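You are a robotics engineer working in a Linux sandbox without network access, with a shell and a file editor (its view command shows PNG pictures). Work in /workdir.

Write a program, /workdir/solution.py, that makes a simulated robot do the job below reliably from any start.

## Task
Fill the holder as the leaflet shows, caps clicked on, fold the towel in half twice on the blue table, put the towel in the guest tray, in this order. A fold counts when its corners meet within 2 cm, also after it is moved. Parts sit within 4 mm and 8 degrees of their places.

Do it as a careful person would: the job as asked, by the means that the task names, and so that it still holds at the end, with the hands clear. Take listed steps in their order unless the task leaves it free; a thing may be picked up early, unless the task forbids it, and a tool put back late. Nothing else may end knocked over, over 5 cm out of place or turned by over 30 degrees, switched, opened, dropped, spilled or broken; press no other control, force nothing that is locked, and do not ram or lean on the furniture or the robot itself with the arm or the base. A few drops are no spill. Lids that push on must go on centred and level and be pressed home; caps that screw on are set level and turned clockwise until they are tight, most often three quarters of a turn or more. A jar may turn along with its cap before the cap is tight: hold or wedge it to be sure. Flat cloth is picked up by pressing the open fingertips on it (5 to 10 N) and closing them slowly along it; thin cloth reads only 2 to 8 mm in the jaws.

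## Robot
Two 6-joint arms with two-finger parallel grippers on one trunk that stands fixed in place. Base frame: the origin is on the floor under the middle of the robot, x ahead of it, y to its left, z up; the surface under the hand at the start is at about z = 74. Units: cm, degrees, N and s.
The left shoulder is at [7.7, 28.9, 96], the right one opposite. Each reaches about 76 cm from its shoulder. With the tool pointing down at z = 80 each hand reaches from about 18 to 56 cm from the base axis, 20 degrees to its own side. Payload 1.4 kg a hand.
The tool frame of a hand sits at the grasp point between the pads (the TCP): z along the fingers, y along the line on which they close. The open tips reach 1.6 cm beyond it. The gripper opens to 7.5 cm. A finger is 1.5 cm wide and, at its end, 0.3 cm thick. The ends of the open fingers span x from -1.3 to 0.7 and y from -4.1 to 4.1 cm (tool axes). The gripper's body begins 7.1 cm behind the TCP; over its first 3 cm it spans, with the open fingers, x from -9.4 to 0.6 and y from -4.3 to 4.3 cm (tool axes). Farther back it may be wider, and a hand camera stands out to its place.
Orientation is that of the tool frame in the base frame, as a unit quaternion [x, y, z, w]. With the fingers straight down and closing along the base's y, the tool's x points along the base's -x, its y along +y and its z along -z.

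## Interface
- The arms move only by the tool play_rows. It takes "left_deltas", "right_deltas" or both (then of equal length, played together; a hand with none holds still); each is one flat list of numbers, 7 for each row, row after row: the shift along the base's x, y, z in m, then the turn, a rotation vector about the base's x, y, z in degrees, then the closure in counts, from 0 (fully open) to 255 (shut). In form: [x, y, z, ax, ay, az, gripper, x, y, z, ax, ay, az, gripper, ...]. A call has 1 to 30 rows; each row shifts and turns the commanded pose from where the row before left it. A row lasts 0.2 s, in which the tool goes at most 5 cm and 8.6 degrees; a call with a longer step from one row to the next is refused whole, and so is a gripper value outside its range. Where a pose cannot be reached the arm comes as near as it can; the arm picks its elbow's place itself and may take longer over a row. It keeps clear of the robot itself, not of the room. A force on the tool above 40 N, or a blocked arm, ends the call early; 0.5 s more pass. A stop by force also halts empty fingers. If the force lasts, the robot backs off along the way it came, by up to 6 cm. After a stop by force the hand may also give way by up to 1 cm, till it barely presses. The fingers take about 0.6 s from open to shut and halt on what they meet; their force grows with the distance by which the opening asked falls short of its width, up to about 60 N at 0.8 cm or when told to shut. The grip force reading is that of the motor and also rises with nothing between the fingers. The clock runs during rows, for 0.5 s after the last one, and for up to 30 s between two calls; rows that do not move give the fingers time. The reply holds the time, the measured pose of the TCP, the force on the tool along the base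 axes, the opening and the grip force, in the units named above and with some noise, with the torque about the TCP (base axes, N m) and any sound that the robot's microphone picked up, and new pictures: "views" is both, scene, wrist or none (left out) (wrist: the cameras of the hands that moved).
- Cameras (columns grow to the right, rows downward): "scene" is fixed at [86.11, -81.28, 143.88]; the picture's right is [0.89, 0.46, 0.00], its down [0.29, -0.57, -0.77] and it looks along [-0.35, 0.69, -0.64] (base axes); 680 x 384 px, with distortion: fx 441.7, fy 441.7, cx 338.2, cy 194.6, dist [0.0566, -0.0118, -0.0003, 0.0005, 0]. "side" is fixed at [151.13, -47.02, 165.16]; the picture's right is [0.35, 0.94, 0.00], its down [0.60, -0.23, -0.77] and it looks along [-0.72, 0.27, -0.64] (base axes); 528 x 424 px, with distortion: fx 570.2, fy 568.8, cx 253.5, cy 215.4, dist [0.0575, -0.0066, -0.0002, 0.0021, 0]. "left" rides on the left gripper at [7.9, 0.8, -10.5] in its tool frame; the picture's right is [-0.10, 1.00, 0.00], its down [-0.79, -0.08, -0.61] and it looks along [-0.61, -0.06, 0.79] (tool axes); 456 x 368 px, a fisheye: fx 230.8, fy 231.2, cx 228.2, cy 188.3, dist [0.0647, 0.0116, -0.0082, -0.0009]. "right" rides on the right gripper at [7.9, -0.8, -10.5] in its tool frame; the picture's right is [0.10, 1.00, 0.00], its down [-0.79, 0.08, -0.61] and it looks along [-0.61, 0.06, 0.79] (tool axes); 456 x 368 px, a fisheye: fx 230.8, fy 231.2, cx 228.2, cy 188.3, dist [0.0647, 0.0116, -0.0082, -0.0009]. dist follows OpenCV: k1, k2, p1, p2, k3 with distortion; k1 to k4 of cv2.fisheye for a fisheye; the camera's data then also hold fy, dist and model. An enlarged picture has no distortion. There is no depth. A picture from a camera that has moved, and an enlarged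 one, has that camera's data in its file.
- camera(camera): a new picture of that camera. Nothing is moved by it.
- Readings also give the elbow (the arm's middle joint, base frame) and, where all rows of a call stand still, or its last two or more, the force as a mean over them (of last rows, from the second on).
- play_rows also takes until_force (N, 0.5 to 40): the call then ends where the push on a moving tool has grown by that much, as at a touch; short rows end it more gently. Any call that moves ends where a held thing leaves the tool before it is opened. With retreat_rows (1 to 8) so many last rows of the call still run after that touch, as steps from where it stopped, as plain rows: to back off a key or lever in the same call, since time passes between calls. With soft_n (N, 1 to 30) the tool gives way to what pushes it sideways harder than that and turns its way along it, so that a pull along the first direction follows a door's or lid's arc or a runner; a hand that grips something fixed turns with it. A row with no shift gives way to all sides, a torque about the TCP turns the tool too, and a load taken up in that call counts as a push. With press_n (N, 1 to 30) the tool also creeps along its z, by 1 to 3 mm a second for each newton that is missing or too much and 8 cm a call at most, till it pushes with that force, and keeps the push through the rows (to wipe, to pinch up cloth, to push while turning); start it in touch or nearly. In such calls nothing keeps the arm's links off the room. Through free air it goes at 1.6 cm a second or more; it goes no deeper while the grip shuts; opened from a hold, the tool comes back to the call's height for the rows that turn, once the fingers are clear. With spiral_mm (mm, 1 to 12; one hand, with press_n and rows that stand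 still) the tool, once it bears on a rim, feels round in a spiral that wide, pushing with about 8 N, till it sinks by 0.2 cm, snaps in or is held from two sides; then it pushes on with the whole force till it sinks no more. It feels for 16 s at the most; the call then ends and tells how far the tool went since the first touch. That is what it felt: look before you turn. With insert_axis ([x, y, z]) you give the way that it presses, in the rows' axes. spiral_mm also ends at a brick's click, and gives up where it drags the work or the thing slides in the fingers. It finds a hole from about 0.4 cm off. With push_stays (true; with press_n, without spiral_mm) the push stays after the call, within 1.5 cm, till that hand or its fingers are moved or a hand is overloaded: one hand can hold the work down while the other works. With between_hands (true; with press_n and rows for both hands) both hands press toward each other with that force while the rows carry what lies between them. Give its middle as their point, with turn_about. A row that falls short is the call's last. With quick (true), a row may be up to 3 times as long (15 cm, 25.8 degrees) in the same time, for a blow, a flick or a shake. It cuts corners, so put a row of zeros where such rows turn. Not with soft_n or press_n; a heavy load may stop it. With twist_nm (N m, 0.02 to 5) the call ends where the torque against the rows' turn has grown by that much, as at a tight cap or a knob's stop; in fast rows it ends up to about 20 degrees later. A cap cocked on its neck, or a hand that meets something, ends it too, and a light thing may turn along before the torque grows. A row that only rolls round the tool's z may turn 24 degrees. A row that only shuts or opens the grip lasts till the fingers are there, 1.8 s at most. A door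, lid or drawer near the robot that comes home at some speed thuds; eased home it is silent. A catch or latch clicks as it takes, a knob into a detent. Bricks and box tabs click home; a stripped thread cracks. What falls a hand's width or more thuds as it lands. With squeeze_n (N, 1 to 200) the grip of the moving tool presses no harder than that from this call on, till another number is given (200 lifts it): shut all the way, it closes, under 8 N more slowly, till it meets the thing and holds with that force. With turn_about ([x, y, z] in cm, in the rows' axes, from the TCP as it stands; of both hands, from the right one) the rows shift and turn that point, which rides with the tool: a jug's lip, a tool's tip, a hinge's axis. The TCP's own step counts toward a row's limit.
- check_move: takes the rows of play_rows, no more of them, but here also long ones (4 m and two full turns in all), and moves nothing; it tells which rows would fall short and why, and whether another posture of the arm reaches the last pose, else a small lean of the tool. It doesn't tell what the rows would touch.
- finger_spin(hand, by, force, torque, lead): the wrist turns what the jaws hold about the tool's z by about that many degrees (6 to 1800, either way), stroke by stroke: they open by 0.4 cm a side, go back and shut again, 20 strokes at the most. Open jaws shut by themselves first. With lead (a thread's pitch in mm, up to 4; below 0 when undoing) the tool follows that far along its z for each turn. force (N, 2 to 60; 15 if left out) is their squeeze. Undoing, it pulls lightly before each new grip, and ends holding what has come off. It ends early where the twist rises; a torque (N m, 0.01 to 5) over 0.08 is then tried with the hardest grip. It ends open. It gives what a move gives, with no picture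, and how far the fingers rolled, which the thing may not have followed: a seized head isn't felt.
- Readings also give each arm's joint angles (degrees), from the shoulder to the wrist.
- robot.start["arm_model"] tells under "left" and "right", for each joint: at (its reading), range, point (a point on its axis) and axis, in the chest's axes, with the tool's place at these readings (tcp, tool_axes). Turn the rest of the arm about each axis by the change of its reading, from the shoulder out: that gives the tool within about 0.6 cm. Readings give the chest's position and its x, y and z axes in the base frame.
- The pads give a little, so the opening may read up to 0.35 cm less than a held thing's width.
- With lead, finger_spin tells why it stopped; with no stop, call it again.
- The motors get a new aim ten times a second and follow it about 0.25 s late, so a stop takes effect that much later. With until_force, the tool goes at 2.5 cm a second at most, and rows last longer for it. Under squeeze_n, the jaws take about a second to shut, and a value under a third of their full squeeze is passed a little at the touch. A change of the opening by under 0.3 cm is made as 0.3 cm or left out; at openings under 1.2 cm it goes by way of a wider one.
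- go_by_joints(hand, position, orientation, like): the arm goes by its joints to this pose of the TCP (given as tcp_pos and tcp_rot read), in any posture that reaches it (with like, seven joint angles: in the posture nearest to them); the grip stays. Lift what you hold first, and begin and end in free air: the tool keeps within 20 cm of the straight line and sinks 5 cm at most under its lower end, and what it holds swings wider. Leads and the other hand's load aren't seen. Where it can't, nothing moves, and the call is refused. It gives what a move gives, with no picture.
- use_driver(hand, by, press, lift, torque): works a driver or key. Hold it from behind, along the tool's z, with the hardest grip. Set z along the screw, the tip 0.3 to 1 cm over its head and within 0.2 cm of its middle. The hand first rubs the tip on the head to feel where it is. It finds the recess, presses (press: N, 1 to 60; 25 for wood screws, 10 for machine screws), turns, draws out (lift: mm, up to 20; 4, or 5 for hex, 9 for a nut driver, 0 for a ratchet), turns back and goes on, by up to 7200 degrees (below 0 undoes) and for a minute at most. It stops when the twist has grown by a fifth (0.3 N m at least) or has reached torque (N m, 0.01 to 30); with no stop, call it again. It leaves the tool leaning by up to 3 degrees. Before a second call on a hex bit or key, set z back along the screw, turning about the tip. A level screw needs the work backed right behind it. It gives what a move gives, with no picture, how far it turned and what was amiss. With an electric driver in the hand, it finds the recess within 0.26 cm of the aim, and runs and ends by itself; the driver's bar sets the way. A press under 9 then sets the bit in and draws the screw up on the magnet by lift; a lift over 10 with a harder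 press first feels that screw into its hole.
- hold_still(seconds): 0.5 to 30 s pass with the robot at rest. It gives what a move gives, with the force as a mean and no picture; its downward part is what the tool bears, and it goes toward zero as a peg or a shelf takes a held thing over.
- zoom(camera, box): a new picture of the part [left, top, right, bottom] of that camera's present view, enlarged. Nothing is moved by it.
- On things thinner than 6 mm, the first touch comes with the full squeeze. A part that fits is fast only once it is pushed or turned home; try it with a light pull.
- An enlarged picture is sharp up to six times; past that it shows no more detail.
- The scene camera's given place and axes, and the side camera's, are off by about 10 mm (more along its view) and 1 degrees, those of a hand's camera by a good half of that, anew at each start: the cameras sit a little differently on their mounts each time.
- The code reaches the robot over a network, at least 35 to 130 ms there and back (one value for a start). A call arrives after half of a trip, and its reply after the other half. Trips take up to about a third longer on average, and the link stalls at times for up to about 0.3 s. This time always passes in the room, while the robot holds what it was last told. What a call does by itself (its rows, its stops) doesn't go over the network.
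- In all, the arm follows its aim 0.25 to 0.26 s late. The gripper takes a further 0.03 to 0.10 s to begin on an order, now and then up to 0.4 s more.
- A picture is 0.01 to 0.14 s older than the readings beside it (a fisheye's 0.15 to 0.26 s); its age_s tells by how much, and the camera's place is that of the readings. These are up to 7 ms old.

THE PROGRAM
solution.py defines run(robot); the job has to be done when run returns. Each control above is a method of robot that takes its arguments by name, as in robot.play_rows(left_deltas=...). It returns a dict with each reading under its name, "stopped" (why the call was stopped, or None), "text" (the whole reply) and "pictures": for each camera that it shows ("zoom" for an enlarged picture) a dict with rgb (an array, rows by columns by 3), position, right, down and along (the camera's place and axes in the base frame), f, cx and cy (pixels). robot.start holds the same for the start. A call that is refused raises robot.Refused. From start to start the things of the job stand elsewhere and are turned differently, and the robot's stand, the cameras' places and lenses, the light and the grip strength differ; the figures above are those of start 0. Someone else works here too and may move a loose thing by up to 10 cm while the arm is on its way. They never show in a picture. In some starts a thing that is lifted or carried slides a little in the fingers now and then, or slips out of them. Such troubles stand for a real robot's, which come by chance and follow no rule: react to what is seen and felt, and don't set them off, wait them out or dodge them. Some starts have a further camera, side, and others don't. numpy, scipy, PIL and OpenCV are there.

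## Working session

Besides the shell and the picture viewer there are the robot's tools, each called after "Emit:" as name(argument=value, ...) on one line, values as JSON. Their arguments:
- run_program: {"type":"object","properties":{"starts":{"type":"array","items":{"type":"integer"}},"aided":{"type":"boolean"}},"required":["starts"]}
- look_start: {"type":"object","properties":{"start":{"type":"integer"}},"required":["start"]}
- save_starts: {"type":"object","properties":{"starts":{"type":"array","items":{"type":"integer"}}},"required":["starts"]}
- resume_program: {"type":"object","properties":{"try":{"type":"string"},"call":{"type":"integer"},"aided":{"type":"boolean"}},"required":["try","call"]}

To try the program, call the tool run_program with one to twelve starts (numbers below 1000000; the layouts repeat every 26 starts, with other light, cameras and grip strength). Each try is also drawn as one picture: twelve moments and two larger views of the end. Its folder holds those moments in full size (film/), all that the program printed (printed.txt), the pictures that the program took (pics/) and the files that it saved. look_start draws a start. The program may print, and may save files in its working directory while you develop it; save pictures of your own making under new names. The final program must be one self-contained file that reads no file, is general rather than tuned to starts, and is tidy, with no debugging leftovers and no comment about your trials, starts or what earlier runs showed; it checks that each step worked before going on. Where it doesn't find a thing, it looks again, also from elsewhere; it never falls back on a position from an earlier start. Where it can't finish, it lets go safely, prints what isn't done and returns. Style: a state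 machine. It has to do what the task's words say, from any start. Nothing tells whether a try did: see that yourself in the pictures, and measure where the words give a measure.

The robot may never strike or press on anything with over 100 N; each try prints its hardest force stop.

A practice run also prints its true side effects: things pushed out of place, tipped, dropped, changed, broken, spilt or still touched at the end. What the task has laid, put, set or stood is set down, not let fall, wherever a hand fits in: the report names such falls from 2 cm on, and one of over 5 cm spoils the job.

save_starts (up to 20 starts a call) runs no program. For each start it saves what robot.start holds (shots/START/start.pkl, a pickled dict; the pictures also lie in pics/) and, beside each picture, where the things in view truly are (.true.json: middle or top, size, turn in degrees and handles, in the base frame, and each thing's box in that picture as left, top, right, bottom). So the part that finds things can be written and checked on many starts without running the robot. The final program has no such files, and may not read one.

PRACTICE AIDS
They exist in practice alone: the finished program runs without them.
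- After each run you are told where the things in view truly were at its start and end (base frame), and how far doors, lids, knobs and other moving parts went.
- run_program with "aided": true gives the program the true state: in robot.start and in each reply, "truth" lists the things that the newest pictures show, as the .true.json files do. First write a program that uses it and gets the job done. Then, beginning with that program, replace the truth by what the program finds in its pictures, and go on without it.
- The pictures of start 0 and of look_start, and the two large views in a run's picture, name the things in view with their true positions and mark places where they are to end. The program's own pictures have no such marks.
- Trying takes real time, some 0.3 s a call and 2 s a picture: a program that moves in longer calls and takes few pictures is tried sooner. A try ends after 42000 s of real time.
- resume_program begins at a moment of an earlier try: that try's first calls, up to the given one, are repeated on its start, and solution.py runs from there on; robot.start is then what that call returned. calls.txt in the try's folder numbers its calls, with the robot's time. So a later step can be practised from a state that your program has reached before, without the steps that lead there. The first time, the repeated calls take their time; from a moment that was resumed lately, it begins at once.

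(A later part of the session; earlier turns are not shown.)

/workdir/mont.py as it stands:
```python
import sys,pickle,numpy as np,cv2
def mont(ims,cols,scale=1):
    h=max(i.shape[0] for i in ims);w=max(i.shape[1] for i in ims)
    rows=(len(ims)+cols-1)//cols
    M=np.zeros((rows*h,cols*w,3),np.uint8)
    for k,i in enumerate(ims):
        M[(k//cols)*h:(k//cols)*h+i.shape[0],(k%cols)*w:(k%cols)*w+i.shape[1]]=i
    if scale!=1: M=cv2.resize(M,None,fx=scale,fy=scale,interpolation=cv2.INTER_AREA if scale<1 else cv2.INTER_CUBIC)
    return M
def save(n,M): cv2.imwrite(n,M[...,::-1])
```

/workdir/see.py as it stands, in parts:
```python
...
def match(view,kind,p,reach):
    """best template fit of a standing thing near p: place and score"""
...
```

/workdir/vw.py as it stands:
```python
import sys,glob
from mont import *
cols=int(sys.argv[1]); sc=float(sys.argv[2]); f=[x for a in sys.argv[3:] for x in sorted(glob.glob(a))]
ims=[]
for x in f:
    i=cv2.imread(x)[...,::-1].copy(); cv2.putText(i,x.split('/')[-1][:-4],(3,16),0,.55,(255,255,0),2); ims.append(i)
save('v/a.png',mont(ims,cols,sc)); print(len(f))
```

```bash
cd /workdir && for r in 056 057 058 060 061; do python st.py $r 2>&1 | tail -22| awk '!s[$0]++' | grep -E '3:|Error' | cut -c1-250 | tr -s ' '; done
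```

```text
FileNotFoundError: [Errno 2] No such file or directory: 'runs/056_start52/snap/425.pkl'
FileNotFoundError: [Errno 2] No such file or directory: 'runs/057_start100/snap/823.pkl'
tart127 384 1: [0.6 0.5] [-0.4 1. ] len 39.5 2: [-0.1 -0.2 0.6] [0.4 0.3 1. ] [-0.4 0.2 1.5] [-0.3 -1.9 2. ] 3: [ 0.7 10.4 0.7] [-2.1 12.3 1.6] [-2.2 11.1 2.4] 
tart128 449 1: [1.9 2. ] [ 1.8 -1.7] len 37.6 2: [ 0. -0. 0.3] [1.8 2. 0.9] [3. 0.8 1.9] [1.7 1.8 1.5] 3: [2.5 1.7 0.8] [3.1 1.3 2.9] [2.3 2. 1.3] 
tart131 349 1: [-1.2 0.6] [0.1 0.3] len 39.1 2: [ 0. -0. 0.3] [-1.4 0.5 1.8] [-1.4 0.8 2.8] [-1.5 -0.4 3.1] 3: [2.5 1.1 1.1] [2.3 0.9 2. ] [ 2. -0.4 3. ] 
tart134 433 1: [-1.8 1.5] [-4.5 1.9] len 39.3 2: [0. 0. 0.3] [-1.9 1.4 1.6] [-2.1 1.3 2.3] [ 4.3 -0.7 4.6] 3: [-2.6 1.9 1.3] [-2.9 2.7 2.6] [1.9 1.2 5.9] 
tart138 603 1: [-0.3 0.2] [-1.8 1. ] len 39.6 2: [0.2 0.1 0.3] [-0.2 0.3 1.9] [-2.1 -0.5 2.2] [ 7.7 -6.1 2.7] 3: [-2.1 -1.3 3.1] [-3.6 -1.6 3.1] [ 6.4 -4.5 3.5] 
tart139 400 1: [-2.7 -0.2] [ 0.5 -0.3] len 39.0 2: [ 0. -0. 0.3] [-2.7 -0.2 1.9] [-0.9 1. 2.6] [-1.5 -0.5 3.2] 3: [1.8 0.7 1.5] [3.2 1. 1.9] [ 2.3 -0.3 2.4] 
tart142 500 1: [0.5 0.5] [-0.4 0.7] len 39.6 2: [ 0. -0. 0.3] [0.6 0.5 0.8] [-0.4 0.5 1.8] [-0.6 -1.4 2.5] 3: [0.8 0.9 1.2] [-0.6 1.7 2.2] [-1. 0.4 2.9] 
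tart144 458 1: [1.1 0.7] [-0.8 1.1] len 39.7 2: [0. 0. 0.3] [1.1 0.7 0.9] [-0.8 0.4 0.7] [-0.6 -0.8 2. ] 3: [0.9 1. 0.8] [-0.1 4. 0.8] [-0.6 3.2 1.6] 
tart107 469 1: [0.5 0.9] [-1.3 1.5] len 39.8 2: [ 0. -0.3 0.3] [0.6 0.6 0.6] [-0.9 0.8 1.1] [0.5 0.1 2.1] 3: [ 0.8 10.8 0.8] [-0.9 12.1 2.4] [ 0.4 11.2 3.2] 
```

```bash
cd /workdir && ./lw 061_start107 412 493 210 | grep -v zoom
```

```text
412 camera left look_at>look
  ## view area 992 views 6 -> fold_lengthwise [[57.7, -19.7, 74.6], [56.6, 18.6, 74.3], [31.5, 18.2, 74.3], [32.2, -20.6, 74.3]] open 0.98 d03,12 25.5 25.1 01,23 38.3 38.8 02,13 46.1 46.2
  ## tips [('c3:0.3', 0.9, 0.33, 1.0), ('c0:0.5', 0.91, 0.3, 1.0), ('c1:0.4', 0.91, 0.31, 1.0), ('c2:0.0', 0.9, 0.31, 1.0)]
== fold_lengthwise call 412 real 47
413 t766 look_at_corner>travel 20  l [31.6  14.53 85.93] F[ 0.4 -0.1  0.4] gap 3.5/0.0 
414 camera left grip_edge>look_at_corner>look
      look_at_corner ## left score 0.97 moved [ 0.1 -0.1 -1. ] {2: [0.4, -0.5, 0.3]}
415 t768 grip_edge>nip_hem>line 4  l [31.33 16.41 80.37] F[-0.2  0.1  1.7] gap 3.5/0.0 
416 t769 grip_edge>nip_hem>approach 4  l [31.25 16.38 77.81] F[ 0.1 -0.9  0. ] gap 3.5/0.2 
417 t770 grip_edge>nip_hem>line 4  l [31.13 16.46 76.3 ] F[ 0.1  0.2 -0.4] gap 3.5/0.0 
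418 t772 fold_lengthwise>grip_edge>nip_hem 3 {'squeeze_n': 200} l [30.71 16.6  75.94] F[-0.1  0.2  6.9] gap 3.5/0.0 
419 t775 fold_lengthwise>grip_edge>nip_hem 10  l [30.87 16.69 75.96] F[0.6 0.4 1.8] gap 0.67/0.1 stopped in row 10 (left hand): the held thing left the tool; 
420 t776 fold_lengthwise>grip_edge>nip_hem 2  l [30.89 16.68 75.97] F[0.2 0.1 0.5] gap 0.25/54.5 
      nip_hem ## ok op 3.5 left gap 0.25 nip [-0.2 -0.4  0.1] tilt 12 side -1 {2: [-1.3, -0.4, 1.1]}
421 t782 look_at_corner>travel 25  r [ 32.31 -16.98  86.29] F[0.2 0.3 0.8] gap 3.5/0.1 
422 camera right grip_edge>look_at_corner>look
      look_at_corner ## right score 0.97 moved [ 0.4 -0.2  3. ] {3: [0.2, -0.2, 0.3]}
423 t783 grip_edge>nip_hem>line 4  r [ 32.07 -19.04  80.59] F[0.  0.7 0.6] gap 3.5/0.0 
424 t785 grip_edge>nip_hem>approach 4  r [ 32.07 -19.03  78.04] F[-0.5 -0.8  1.6] gap 3.5/0.1 
425 t786 grip_edge>nip_hem>line 4  r [ 31.91 -19.03  76.35] F[0.3 0.4 0.5] gap 3.5/0.1 
426 t788 fold_lengthwise>grip_edge>nip_hem 3 {'squeeze_n': 200} r [ 31.15 -19.33  75.89] F[-0.6 -0.2  4.4] gap 3.5/0.1 
427 t790 fold_lengthwise>grip_edge>nip_hem 10  r [ 31.11 -19.48  75.69] F[-4.6  0.8 14.8] gap 0.74/6.0 
428 t796 fold_lengthwise>grip_edge>nip_hem 2  r [ 31.11 -19.49  75.69] F[-4.5  0.1 15.1] gap 0.74/6.6 
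      nip_hem ## ok op 3.5 right gap 0.74 nip [-0.4  0.3 -0.4] tilt 12 side 1 {3: [-1.6, 0.7, 0.3]}
429 camera side fold_lengthwise>sweep>film
431 camera scene fold_lengthwise>sweep>film
433 t800 fold_lengthwise>sweep>sweep 16  l [ 35.14  29.02 102.86] F[ 0.5 -0.3 -0.6] gap 0.25/53.9 r [ 35.32  -6.72 103.63] F[-0.8  0.2 -0.6] gap 0.11/38.2 
436 t802 fold_lengthwise>stretch>widen 2  l [ 35.15  29.83 103.01] F[-0.3 -0.2 -1.3] gap 0.25/54.6 r [ 35.31  -7.05 103.43] F[ 0.7  1.1 -0.3] gap 0.11/38.0 
437 t803 fold_lengthwise>stretch>widen 2  l [ 35.16  30.16 103.13] F[-0.2 -1.6  0.2] gap 0.25/54.2 r [ 35.48  -7.46 103.63] F[0.9 1.7 0.8] gap 0.1/38.2 
      stretch ## 37.4 z [ 77.3  76.9 102.1 102.6]
438 t808 follow>sweep>sweep 20  l [43.82 29.91 85.45] F[ 1.1 -0.5  0. ] gap 0.25/54.0 r [43.97 -7.21 85.8 ] F[ 0.5  0.5 -0.2] gap 0.11/37.5 
441 camera left fold_lengthwise>fold_lengthwise>look
      lower ## score 0.99 moved [-0.6 -0.2  2. ] {1: [0.4, -0.1, 0.6]}
442 camera right fold_lengthwise>fold_lengthwise>look
      lower ## score 0.98 moved [ 0.7 -0.3  0. ] {0: [0.6, 0.2, 0.3]}
443 t810 follow>sweep>sweep 3  l [40.83 29.22 84.36] F[-0.1 -0.4  0.5] gap 0.25/54.5 r [42.47 -8.01 84.78] F[ 1.2  0.7 -0.4] gap 0.11/37.8 
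446 camera left fold_lengthwise>fold_lengthwise>look
      lower ## score 1.00 moved [ 0.   0.1 -1. ] {1: [0.4, -0.2, 0.6]}
447 camera right fold_lengthwise>fold_lengthwise>look
      lower ## score 0.98 moved [ 0.3 -0.5  2. ] {0: [0.4, -0.2, 0.3]}
448 t812 follow>sweep>sweep 6  l [37.39 28.64 80.36] F[-0.2 -0.4  1.1] gap 0.25/54.0 r [39.16 -8.12 80.98] F[0.7 0.5 0.4] gap 0.11/37.9 
451 t814 follow>sweep>sweep 5  l [37.05 28.76 77.56] F[-0.2 -0.8  0.5] gap 0.25/54.4 r [38.26 -8.31 77.76] F[-0.6 -0.4  0.6] gap 0.11/38.3 
      laid ## left nip [ 2.4 -2.   1.7] lean 13 {1: [0.4, -0.1, 0.4], 2: [2.3, -1.0, 2.5]}
      laid ## right nip [ 2.2 -0.8  1.8] lean 13 {0: [0.4, -0.2, 0.3], 3: [2.0, 0.3, 2.9]}
454 t816 fold_lengthwise>release>release 6  l [37.05 29.02 77.44] F[-0.8 -0.5  0.2] gap 3.0/0.0 r [38.04 -8.88 77.54] F[-0.7 -0.8  0.1] gap 2.94/0.1 
455 t819 release>rise>line 8  l [37.16 29.31 85.92] F[ 0.5 -0.5  0.8] gap 3.0/0.1 
456 t821 release>rise>line 8  r [37.86 -9.3  85.82] F[-0.9 -1.2 -0.1] gap 2.94/0.2 
  ## released [[36.9, -9.1, 74.3], [35.4, 30.7, 74.5], [34.2, 29.1, 74.7], [37.5, -10.0, 75.3]] open 0.52 d03,12 1.1 2.0 01,23 39.8 39.2 02,13 38.3 40.8
      release 
457 camera left fold_lengthwise>release>look
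      after ## {1: [0.4, -0.1, 0.5], 2: [-0.8, -1.6, 0.7]}
458 camera right fold_lengthwise>release>look
      after ## {0: [0.4, -0.2, 0.3], 3: [0.9, 0.7, 1.3]}
== view_towel call 458 real 256
459 t822 park>rise>line 1  r [37.58 -9.7  85.79] F[-0.3 -0.1 -0.7] gap 2.94/0.1 
460 t828 park>travel 25  r [ 20.23 -50.8  100.57] F[ 1.2 -0.1  0.1] gap 2.94/0.1 
461 t830 look_at>travel 6  l [42.34 14.89 89.54] F[-2.7  1.   0.4] gap 7.47/0.0 
462 camera left look_at>look
463 t832 look_at>travel 5  l [41.95  1.18 90.64] F[-2.5  2.  -1.4] gap 7.47/0.1 
464 camera left look_at>look
465 t834 look_at>travel 9  l [39.2  26.69 95.76] F[0.9 0.4 1. ] gap 7.47/0.0 
466 camera left look_at>look
467 t839 park>travel 21  l [ 20.46  50.54 100.36] F[0.3 0.6 0.1] gap 7.47/0.1 
468 t844 look_at>travel 19  r [ 47.05 -11.19  91.87] F[-0.7 -1.1 -0.6] gap 7.5/0.0 
469 camera right look_at>look
  ## view area 515 views 4 -> fold_across [[36.9, -9.1, 74.3], [35.4, 30.7, 74.5], [34.2, 29.1, 74.7], [37.5, -10.0, 75.3]] open 0.52 d03,12 1.1 2.0 01,23 39.8 39.2 02,13 38.3 40.8
  ## box [13.3 41. ] tray -53.9
== fold_across call 469 real 276
470 t849 park>travel 19  r [ 20.24 -50.81 100.68] F[-0.8 -0.2  0.8] gap 7.5/0.1 
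471 t855 look_at_corner>travel 26  l [39.67 -5.4  87.43] F[ 0.  -0.3 -0.5] gap 4.96/0.2 
472 camera left fold_across>look_at_corner>look
      look_at_corner ## left score 0.87 moved [0.1 0.2 2. ] {0: [0.1, -0.9, 0.3], 3: [0.6, 0.1, 1.3]}
473 t858 look_at_corner>travel 13  l [37.35 30.6  85.82] F[ 0.8 -0.4 -0.1] gap 4.96/0.0 
474 camera left grip_edge>look_at_corner>look
      look_at_corner ## left score 0.91 moved [ 1.   0.3 -5. ] {1: [0.7, -0.3, 0.5], 2: [-0.5, -1.9, 0.7]}
475 t860 grip_edge>nip_hem>line 4  l [41.18 30.52 80.36] F[-1.1 -1.  -0.3] gap 4.96/0.1 
476 t861 grip_edge>nip_hem>approach 4  l [41.27 30.37 78.15] F[0.  0.5 0.6] gap 4.96/0.0 
477 t862 grip_edge>nip_hem>line 3  l [41.47 30.17 76.54] F[-0.1  1.2  1.9] gap 4.96/0.2 
478 t864 fold_across>grip_edge>nip_hem 3 {'squeeze_n': 200} l [41.41 30.29 76.42] F[ 0.7 -0.2  9.1] gap 4.94/0.0 
479 t867 fold_across>grip_edge>nip_hem 10  l [41.76 29.43 76.54] F[0.3 1.  1.5] gap 0.68/2.5 stopped in row 10 (left hand): the held thing left the tool; 
480 t868 fold_across>grip_edge>nip_hem 2  l [41.8  29.41 76.43] F[-0.4  0.2  2.8] gap 0.36/59.7 
      nip_hem ## ok op 5.0 left gap 0.36 nip [ 7.  -2.2  0.4] tilt 14 side 1 {1: [1.9, -0.4, 1.6], 2: [0.3, -1.4, 1.5]}
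483 t874 fold_across>sweep>sweep 23  l [41.96 -5.57 82.66] F[-0.5  0.3  0. ] gap 0.34/58.4 
486 t875 fold_across>sweep>sweep 4  l [42.94 -6.26 79.26] F[-1.8  1.4 -1.1] gap 0.34/58.7 
      laid ## left nip [ 6.6 -3.3  2.9] lean -8 {0: [0.2, -1.2, 0.3], 1: [2.5, -2.0, 5.5], 2: [0.2, -1.3, 4.8], 3: [0.7, -0.3, 1.3]}
489 t887 fold_across>release>release 6  l [43.07 -6.33 79.01] F[ 0.6 -0.7  0.6] gap 3.02/0.0 
490 t889 release>sweep>sweep 6  l [42.92 -8.5  82.05] F[-1.2  0.4  0.3] gap 3.02/0.0 
493 t891 release>rise>line 4  l [42.95 -8.44 86.03] F[0.7 0.6 0.4] gap 3.02/0.1 
  ## released [[36.9, -8.8, 74.3], [37.4, -9.2, 76.1], [36.1, -10.0, 75.1], [37.5, -9.7, 74.6]] open 0.27 d03,12 1.1 1.5 01,23 0.6 1.4 02,13 1.4 0.5
      release 
```

```bash
cd /workdir && python vw.py 4 0.8 'runs/061_start107/o04*_si.png' 'runs/061_start107/t469.png'
```

```text
11
```

View /workdir/v/a.png

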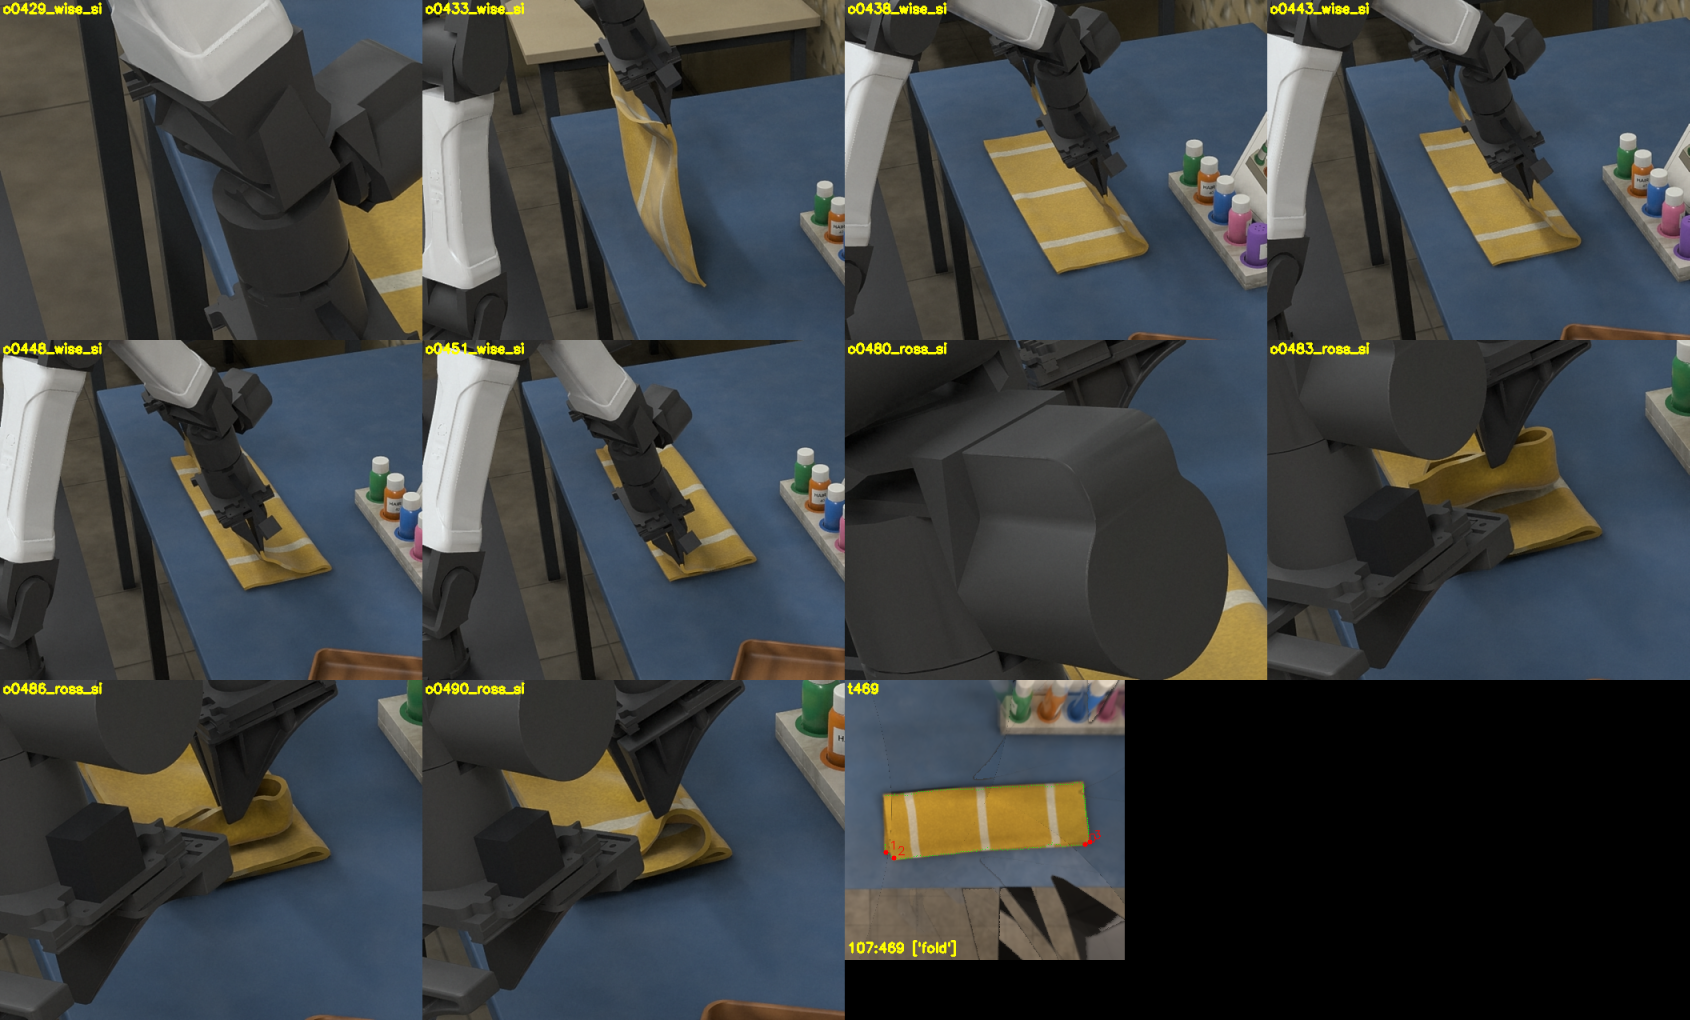

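```bash
cd /workdir && cat > q11.py <<'E'
import glob,re,sys,collections,numpy as np
T=collections.defaultdict(list)
for r in sorted(glob.glob(f'runs/{sys.argv[1]}*')):
    prev=None; t=0
    for l in open(r+'/log.txt'):
        m=re.match(r'\d+ t(\d+) ',l)
        if m: t=int(m[1])
        if l.startswith('=='):
            w=l.split(); cur=(w[1],int(w[3]),int(w[5]),t)
            if prev and cur[1]>prev[1]: T[prev[0]].append(np.subtract(cur[1:],prev[1:]))
            elif prev: T[prev[0]+'0'].append(np.subtract(cur[1:],prev[1:]))
            prev=cur
for k,v in T.items(): print(k,len(v),'calls,real,sim',np.mean(v,0).round(0),'total real/start %.0f'%(np.sum(v,0)[1]/12))
E
python q11.py 060
```

```text
survey 12 calls,real,sim [25. 44. 42.] total real/start 44
choose0 150 calls,real,sim [0. 1. 0.] total real/start 9
pick 121 calls,real,sim [ 9. 16. 14.] total real/start 160
put 121 calls,real,sim [12. 32. 17.] total real/start 323
search 17 calls,real,sim [2. 3. 2.] total real/start 4
search0 1 calls,real,sim [0. 0. 0.] total real/start 0
shift_towel 1 calls,real,sim [ 25. 256.  65.] total real/start 21
inspect 11 calls,real,sim [10. 15. 14.] total real/start 14
view_towel 100 calls,real,sim [ 7. 14. 13.] total real/start 116
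fold_lengthwise0 66 calls,real,sim [0. 0. 0.] total real/start 0
spread_out0 21 calls,real,sim [0. 0. 0.] total real/start 0
shake_out 21 calls,real,sim [ 12. 158.  41.] total real/start 276
spread_out 45 calls,real,sim [ 27. 268.  53.] total real/start 1006
fold_lengthwise 9 calls,real,sim [ 48. 257.  57.] total real/start 193
fold_across 7 calls,real,sim [ 25. 139.  36.] total real/start 81
stow 7 calls,real,sim [ 28. 232.  39.] total real/start 136
recover 22 calls,real,sim [ 3. 30.  7.] total real/start 54
replan 6 calls,real,sim [1. 1. 0.] total real/start 0
recover0 5 calls,real,sim [0. 0. 0.] total real/start 0
```

```bash
cd /workdir && python vw.py 4 1.0 runs/061_start107/my/{414_left,446_left,457_left,474_left,422_right,447_right,458_right,472_left,494_left,505_right,520_right,531_right}.png
```

```text
12
```

View /workdir/v/a.png

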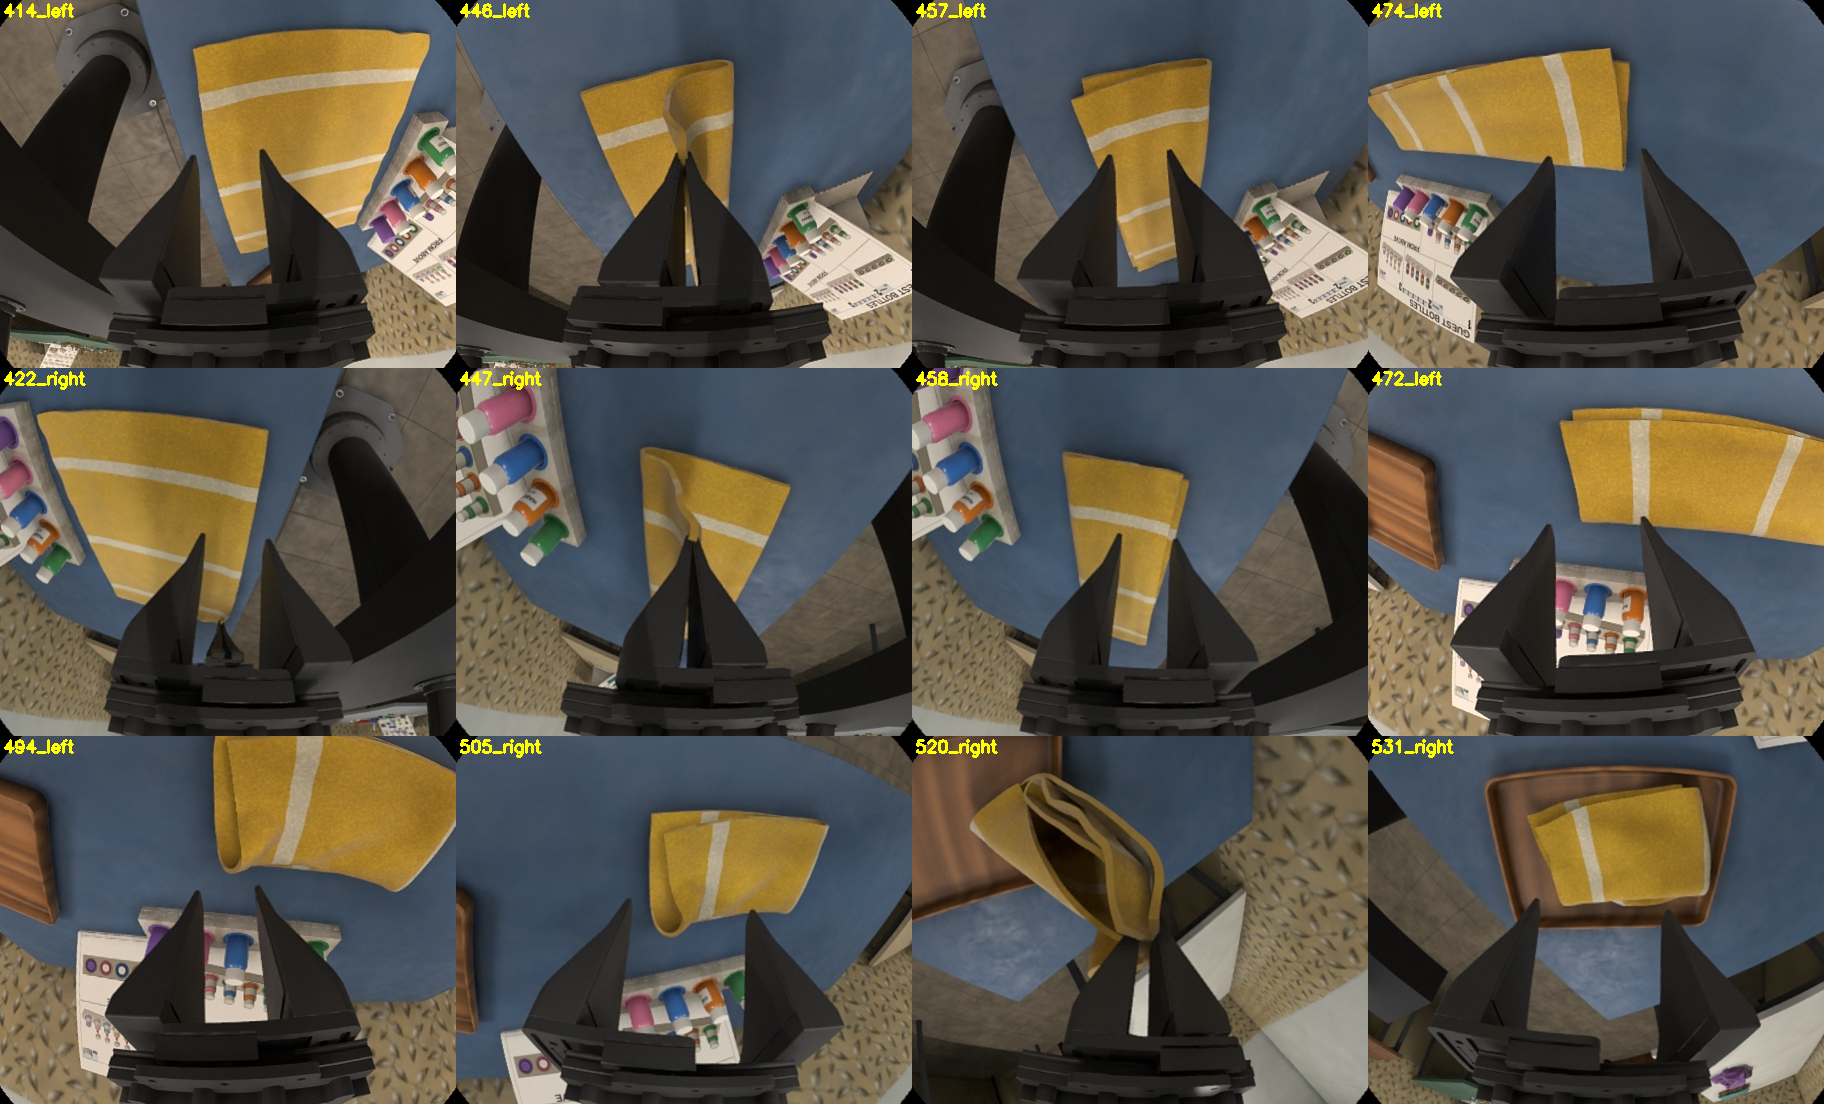

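```bash
cd /workdir && python vw.py 13 0.43 'runs/060_start*/t[0-9]*'
```

```text
100
```

View /workdir/v/a.png

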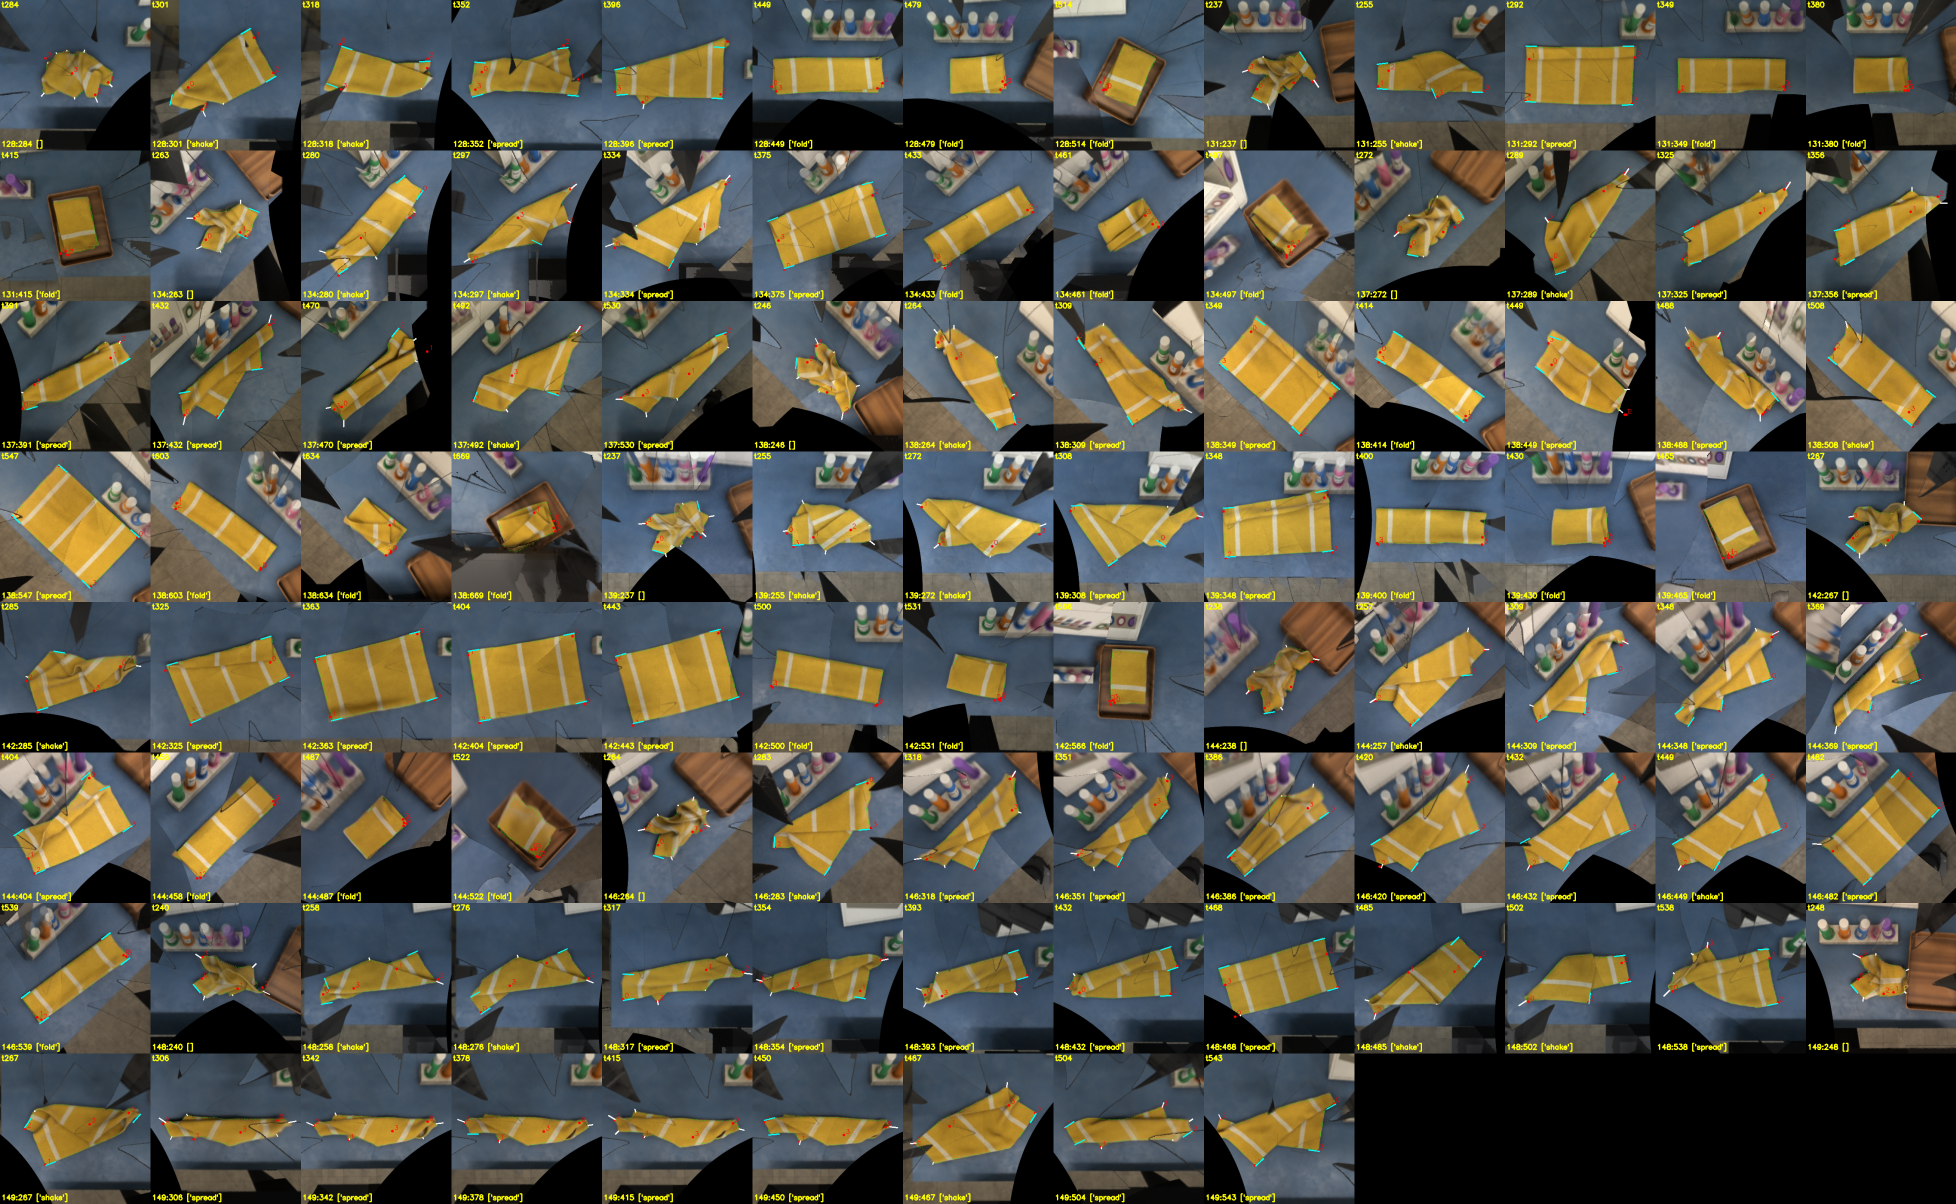

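```bash
cd /workdir && cp -r src src_061 && cat ed.py && cat mock.py && cat x1.py && cat build.py && sed -n 1,110p src/a_geometry.py
```

```text
def sub(f,a,b,n=1):
    f='/workdir/src/'+f if '/' not in f else f
    s=open(f).read(); assert s.count(a)>=1,(f,a); assert n!=1 or s.count(a)==1,('many',a); open(f,'w').write(s.replace(a,b))
def cut(f,start,end,new):
    """replace from the text start up to (not including) the text end"""
    f='/workdir/src/'+f
    s=open(f).read(); i=s.index(start); j=len(s) if end is None else s.index(end,i+1); open(f,'w').write(s[:i]+new+s[j:])
"""kinematic dry run of solution.py from the snapshot in resume.txt:  python mock.py RUN CALL"""
import sys,os,pickle,runpy,numpy as np
run,n=sys.argv[1],int(sys.argv[2]); d='/workdir/runs/mock_'+run.split('_')[1]; os.makedirs(d,exist_ok=True)
C=pickle.load(open(f'/workdir/runs/{run}/calls.pkl','rb')); tr=[c[2]['truth'] for c in C if c[2].get('truth')][-1]
tr2=[c[2]['truth'] for c in pickle.load(open(f'/workdir/runs/{os.environ.get("TR",run)}/calls.pkl','rb')) if c[2].get('truth')][-1]
os.chdir(d); G=runpy.run_path('/workdir/solution.py'); G=G['run'].__globals__
class R:
    class Refused(Exception): pass
    start={**next(c[2] for c in C[:n][::-1] if 'left_tcp_pos' in c[2]),'truth':tr}
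def call(self,control,**k):
    r=self.readings; out=dict(stopped=None,text='',time_s=0,truth=tr if len(G['_CALLS'])<int(os.environ.get('AT',0)) else tr2)
    for h in G['HANDS']:
        if h+'_deltas' in k:
            P=G['shift'](r[h+'_tcp_pos']); P[:3,:3]=G['Rotation'].from_quat(r[h+'_tcp_rot']).as_matrix()
            rows=np.reshape(k[h+'_deltas'],(-1,7))
            assert (np.linalg.norm(rows[:,:3],axis=1)<=.05).all() and (np.linalg.norm(rows[:,3:6],axis=1)<=8.6).all(),'row too long'
            for row in rows: P=G['stepped'](P,row[:6]*G['ROW_UNITS'])
            lk=G['Linkage'](h); a=lk.solve(P)[0]; s=lk.side
            r[h+'_joint angles']=[-s*a[0],a[1],0,a[2]+90,a[3]+90,s*a[4]+90,s*a[5]]
            r[h+'_tcp_pos']=P[:3,3]; r[h+'_tcp_rot']=G['Rotation'].from_matrix(P[:3,:3]).as_quat(); r[h+'_finger_gap']=max(.4,7.5*(1-rows[-1,6]/255))
    return {**r,**out,'pictures':{}}
G['_call']=call; G['Arm'].look=lambda s:None; G['shot']=lambda *a,**k:None; G['zoomin']=G['zoomtip']=lambda *a,**k:None; G['_snap']=lambda *a:None
def _f(s,*a,**k): return G['Corner'](s.pose,s.side,1.0)
G['Corner'].fitted=_f; G['film']=lambda *a:None; G['release']=G['_release']; G['Footprint'].still_there=lambda *a:True
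G['Job'].view_towel=lambda s:'finish'; G['holds_cloth']=lambda a:a.closure>250
G['run'](R())
def main(robot):
    job,state=resumed(robot); job.fold_site=None
    job.work('view_towel')
import glob,sys
src=''.join(open(f).read() for f in sorted(glob.glob('/workdir/src/[a-z]_*.py')))
open('/workdir/core.py','w').write(src)
if len(sys.argv)>1:
    extra=''.join('\n'+open('/workdir/'+f).read() for f in sys.argv[1:] if f!='final')
    open('/workdir/solution.py','w').write(src.rstrip()+'\n'+extra)
"""Fill the bottle holder, click the caps on, fold the towel twice and lay it in the guest tray.

The cameras calibrate the arms on the things that stand on the table; a state machine then works
through the job and looks after every step. Units: cm, degrees, N. Poses are 4 x 4 matrices.
"""
from itertools import combinations, permutations

import cv2
import numpy as np
from scipy import ndimage
from scipy.spatial import cKDTree
from scipy.spatial.transform import Rotation

HANDS = ('left', 'right')
UP = np.array([0.0, 0.0, 1.0])
TABLE_Z = 74.0


class Trouble(Exception):
    """A step did not go as planned; the state machine decides what comes next."""


# ---------------------------------------------------------------------------------------------
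# Geometry
# ---------------------------------------------------------------------------------------------

def norm(v):
    return np.linalg.norm(v, axis=-1)


def unit(v):
    return v / (norm(v)[..., None] + 1e-12)


def wrap(degrees):
    return (degrees + 180) % 360 - 180


def azimuth(v):
    return np.degrees(np.arctan2(v[..., 1], v[..., 0]))


def level(degrees):
    """The level unit vector with this azimuth."""
    a = np.radians(degrees)
    return np.stack([np.cos(a), np.sin(a), 0 * a], -1)


def at_height(point, z):
    return np.array([point[0], point[1], z], float)


def shift(v):
    v = np.asarray(v, float)
    pose = np.tile(np.eye(4), v.shape[:-1] + (1, 1))
    pose[..., :3, 3] = v
    return pose


def turn(axis, degrees):
    """Rotation about x (0), y (1) or z (2); takes arrays of angles too."""
    a = np.radians(degrees)
    i, j = (axis + 1) % 3, (axis + 2) % 3
    pose = np.tile(np.eye(4), np.shape(a) + (1, 1))
    pose[..., i, i] = pose[..., j, j] = np.cos(a)
    pose[..., j, i] = np.sin(a)
    pose[..., i, j] = -np.sin(a)
    return pose


def twist(step):
    """Pose from a shift (first three numbers) and a rotation vector (last three)."""
    pose = shift(step[:3])
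    pose[:3, :3] = Rotation.from_rotvec(step[3:], degrees=True).as_matrix()
    return pose


def difference(a, b):
    """Shift and rotation vector, along the base axes, that lead from pose a to pose b."""
    spin = Rotation.from_matrix(b[..., :3, :3] @ np.swapaxes(a[..., :3, :3], -1, -2))
    return np.concatenate([b[..., :3, 3] - a[..., :3, 3], spin.as_rotvec(degrees=True)], -1)


def stepped(pose, step):
    """The pose, shifted and turned in place along the base axes."""
    moved = twist(step) @ pose
    moved[:3, 3] = pose[:3, 3] + step[:3]
    return moved


def between(a, b, shares):
    step = difference(a, b)
    return np.array([stepped(a, step * share) for share in shares])


def raised(pose, height):
    return shift(np.multiply.outer(height, UP)) @ pose


def carry(pose, points):
    return np.asarray(points, float) @ np.swapaxes(pose[..., :3, :3], -1, -2) + (
        pose[..., None, :3, 3] if pose.ndim > 2 else pose[:3, 3])


def place(pose):
    return pose[..., :3, 3]


def flat_pose(x, y, yaw, z=TABLE_Z):
    return shift([x, y, z]) @ turn(2, yaw)
```

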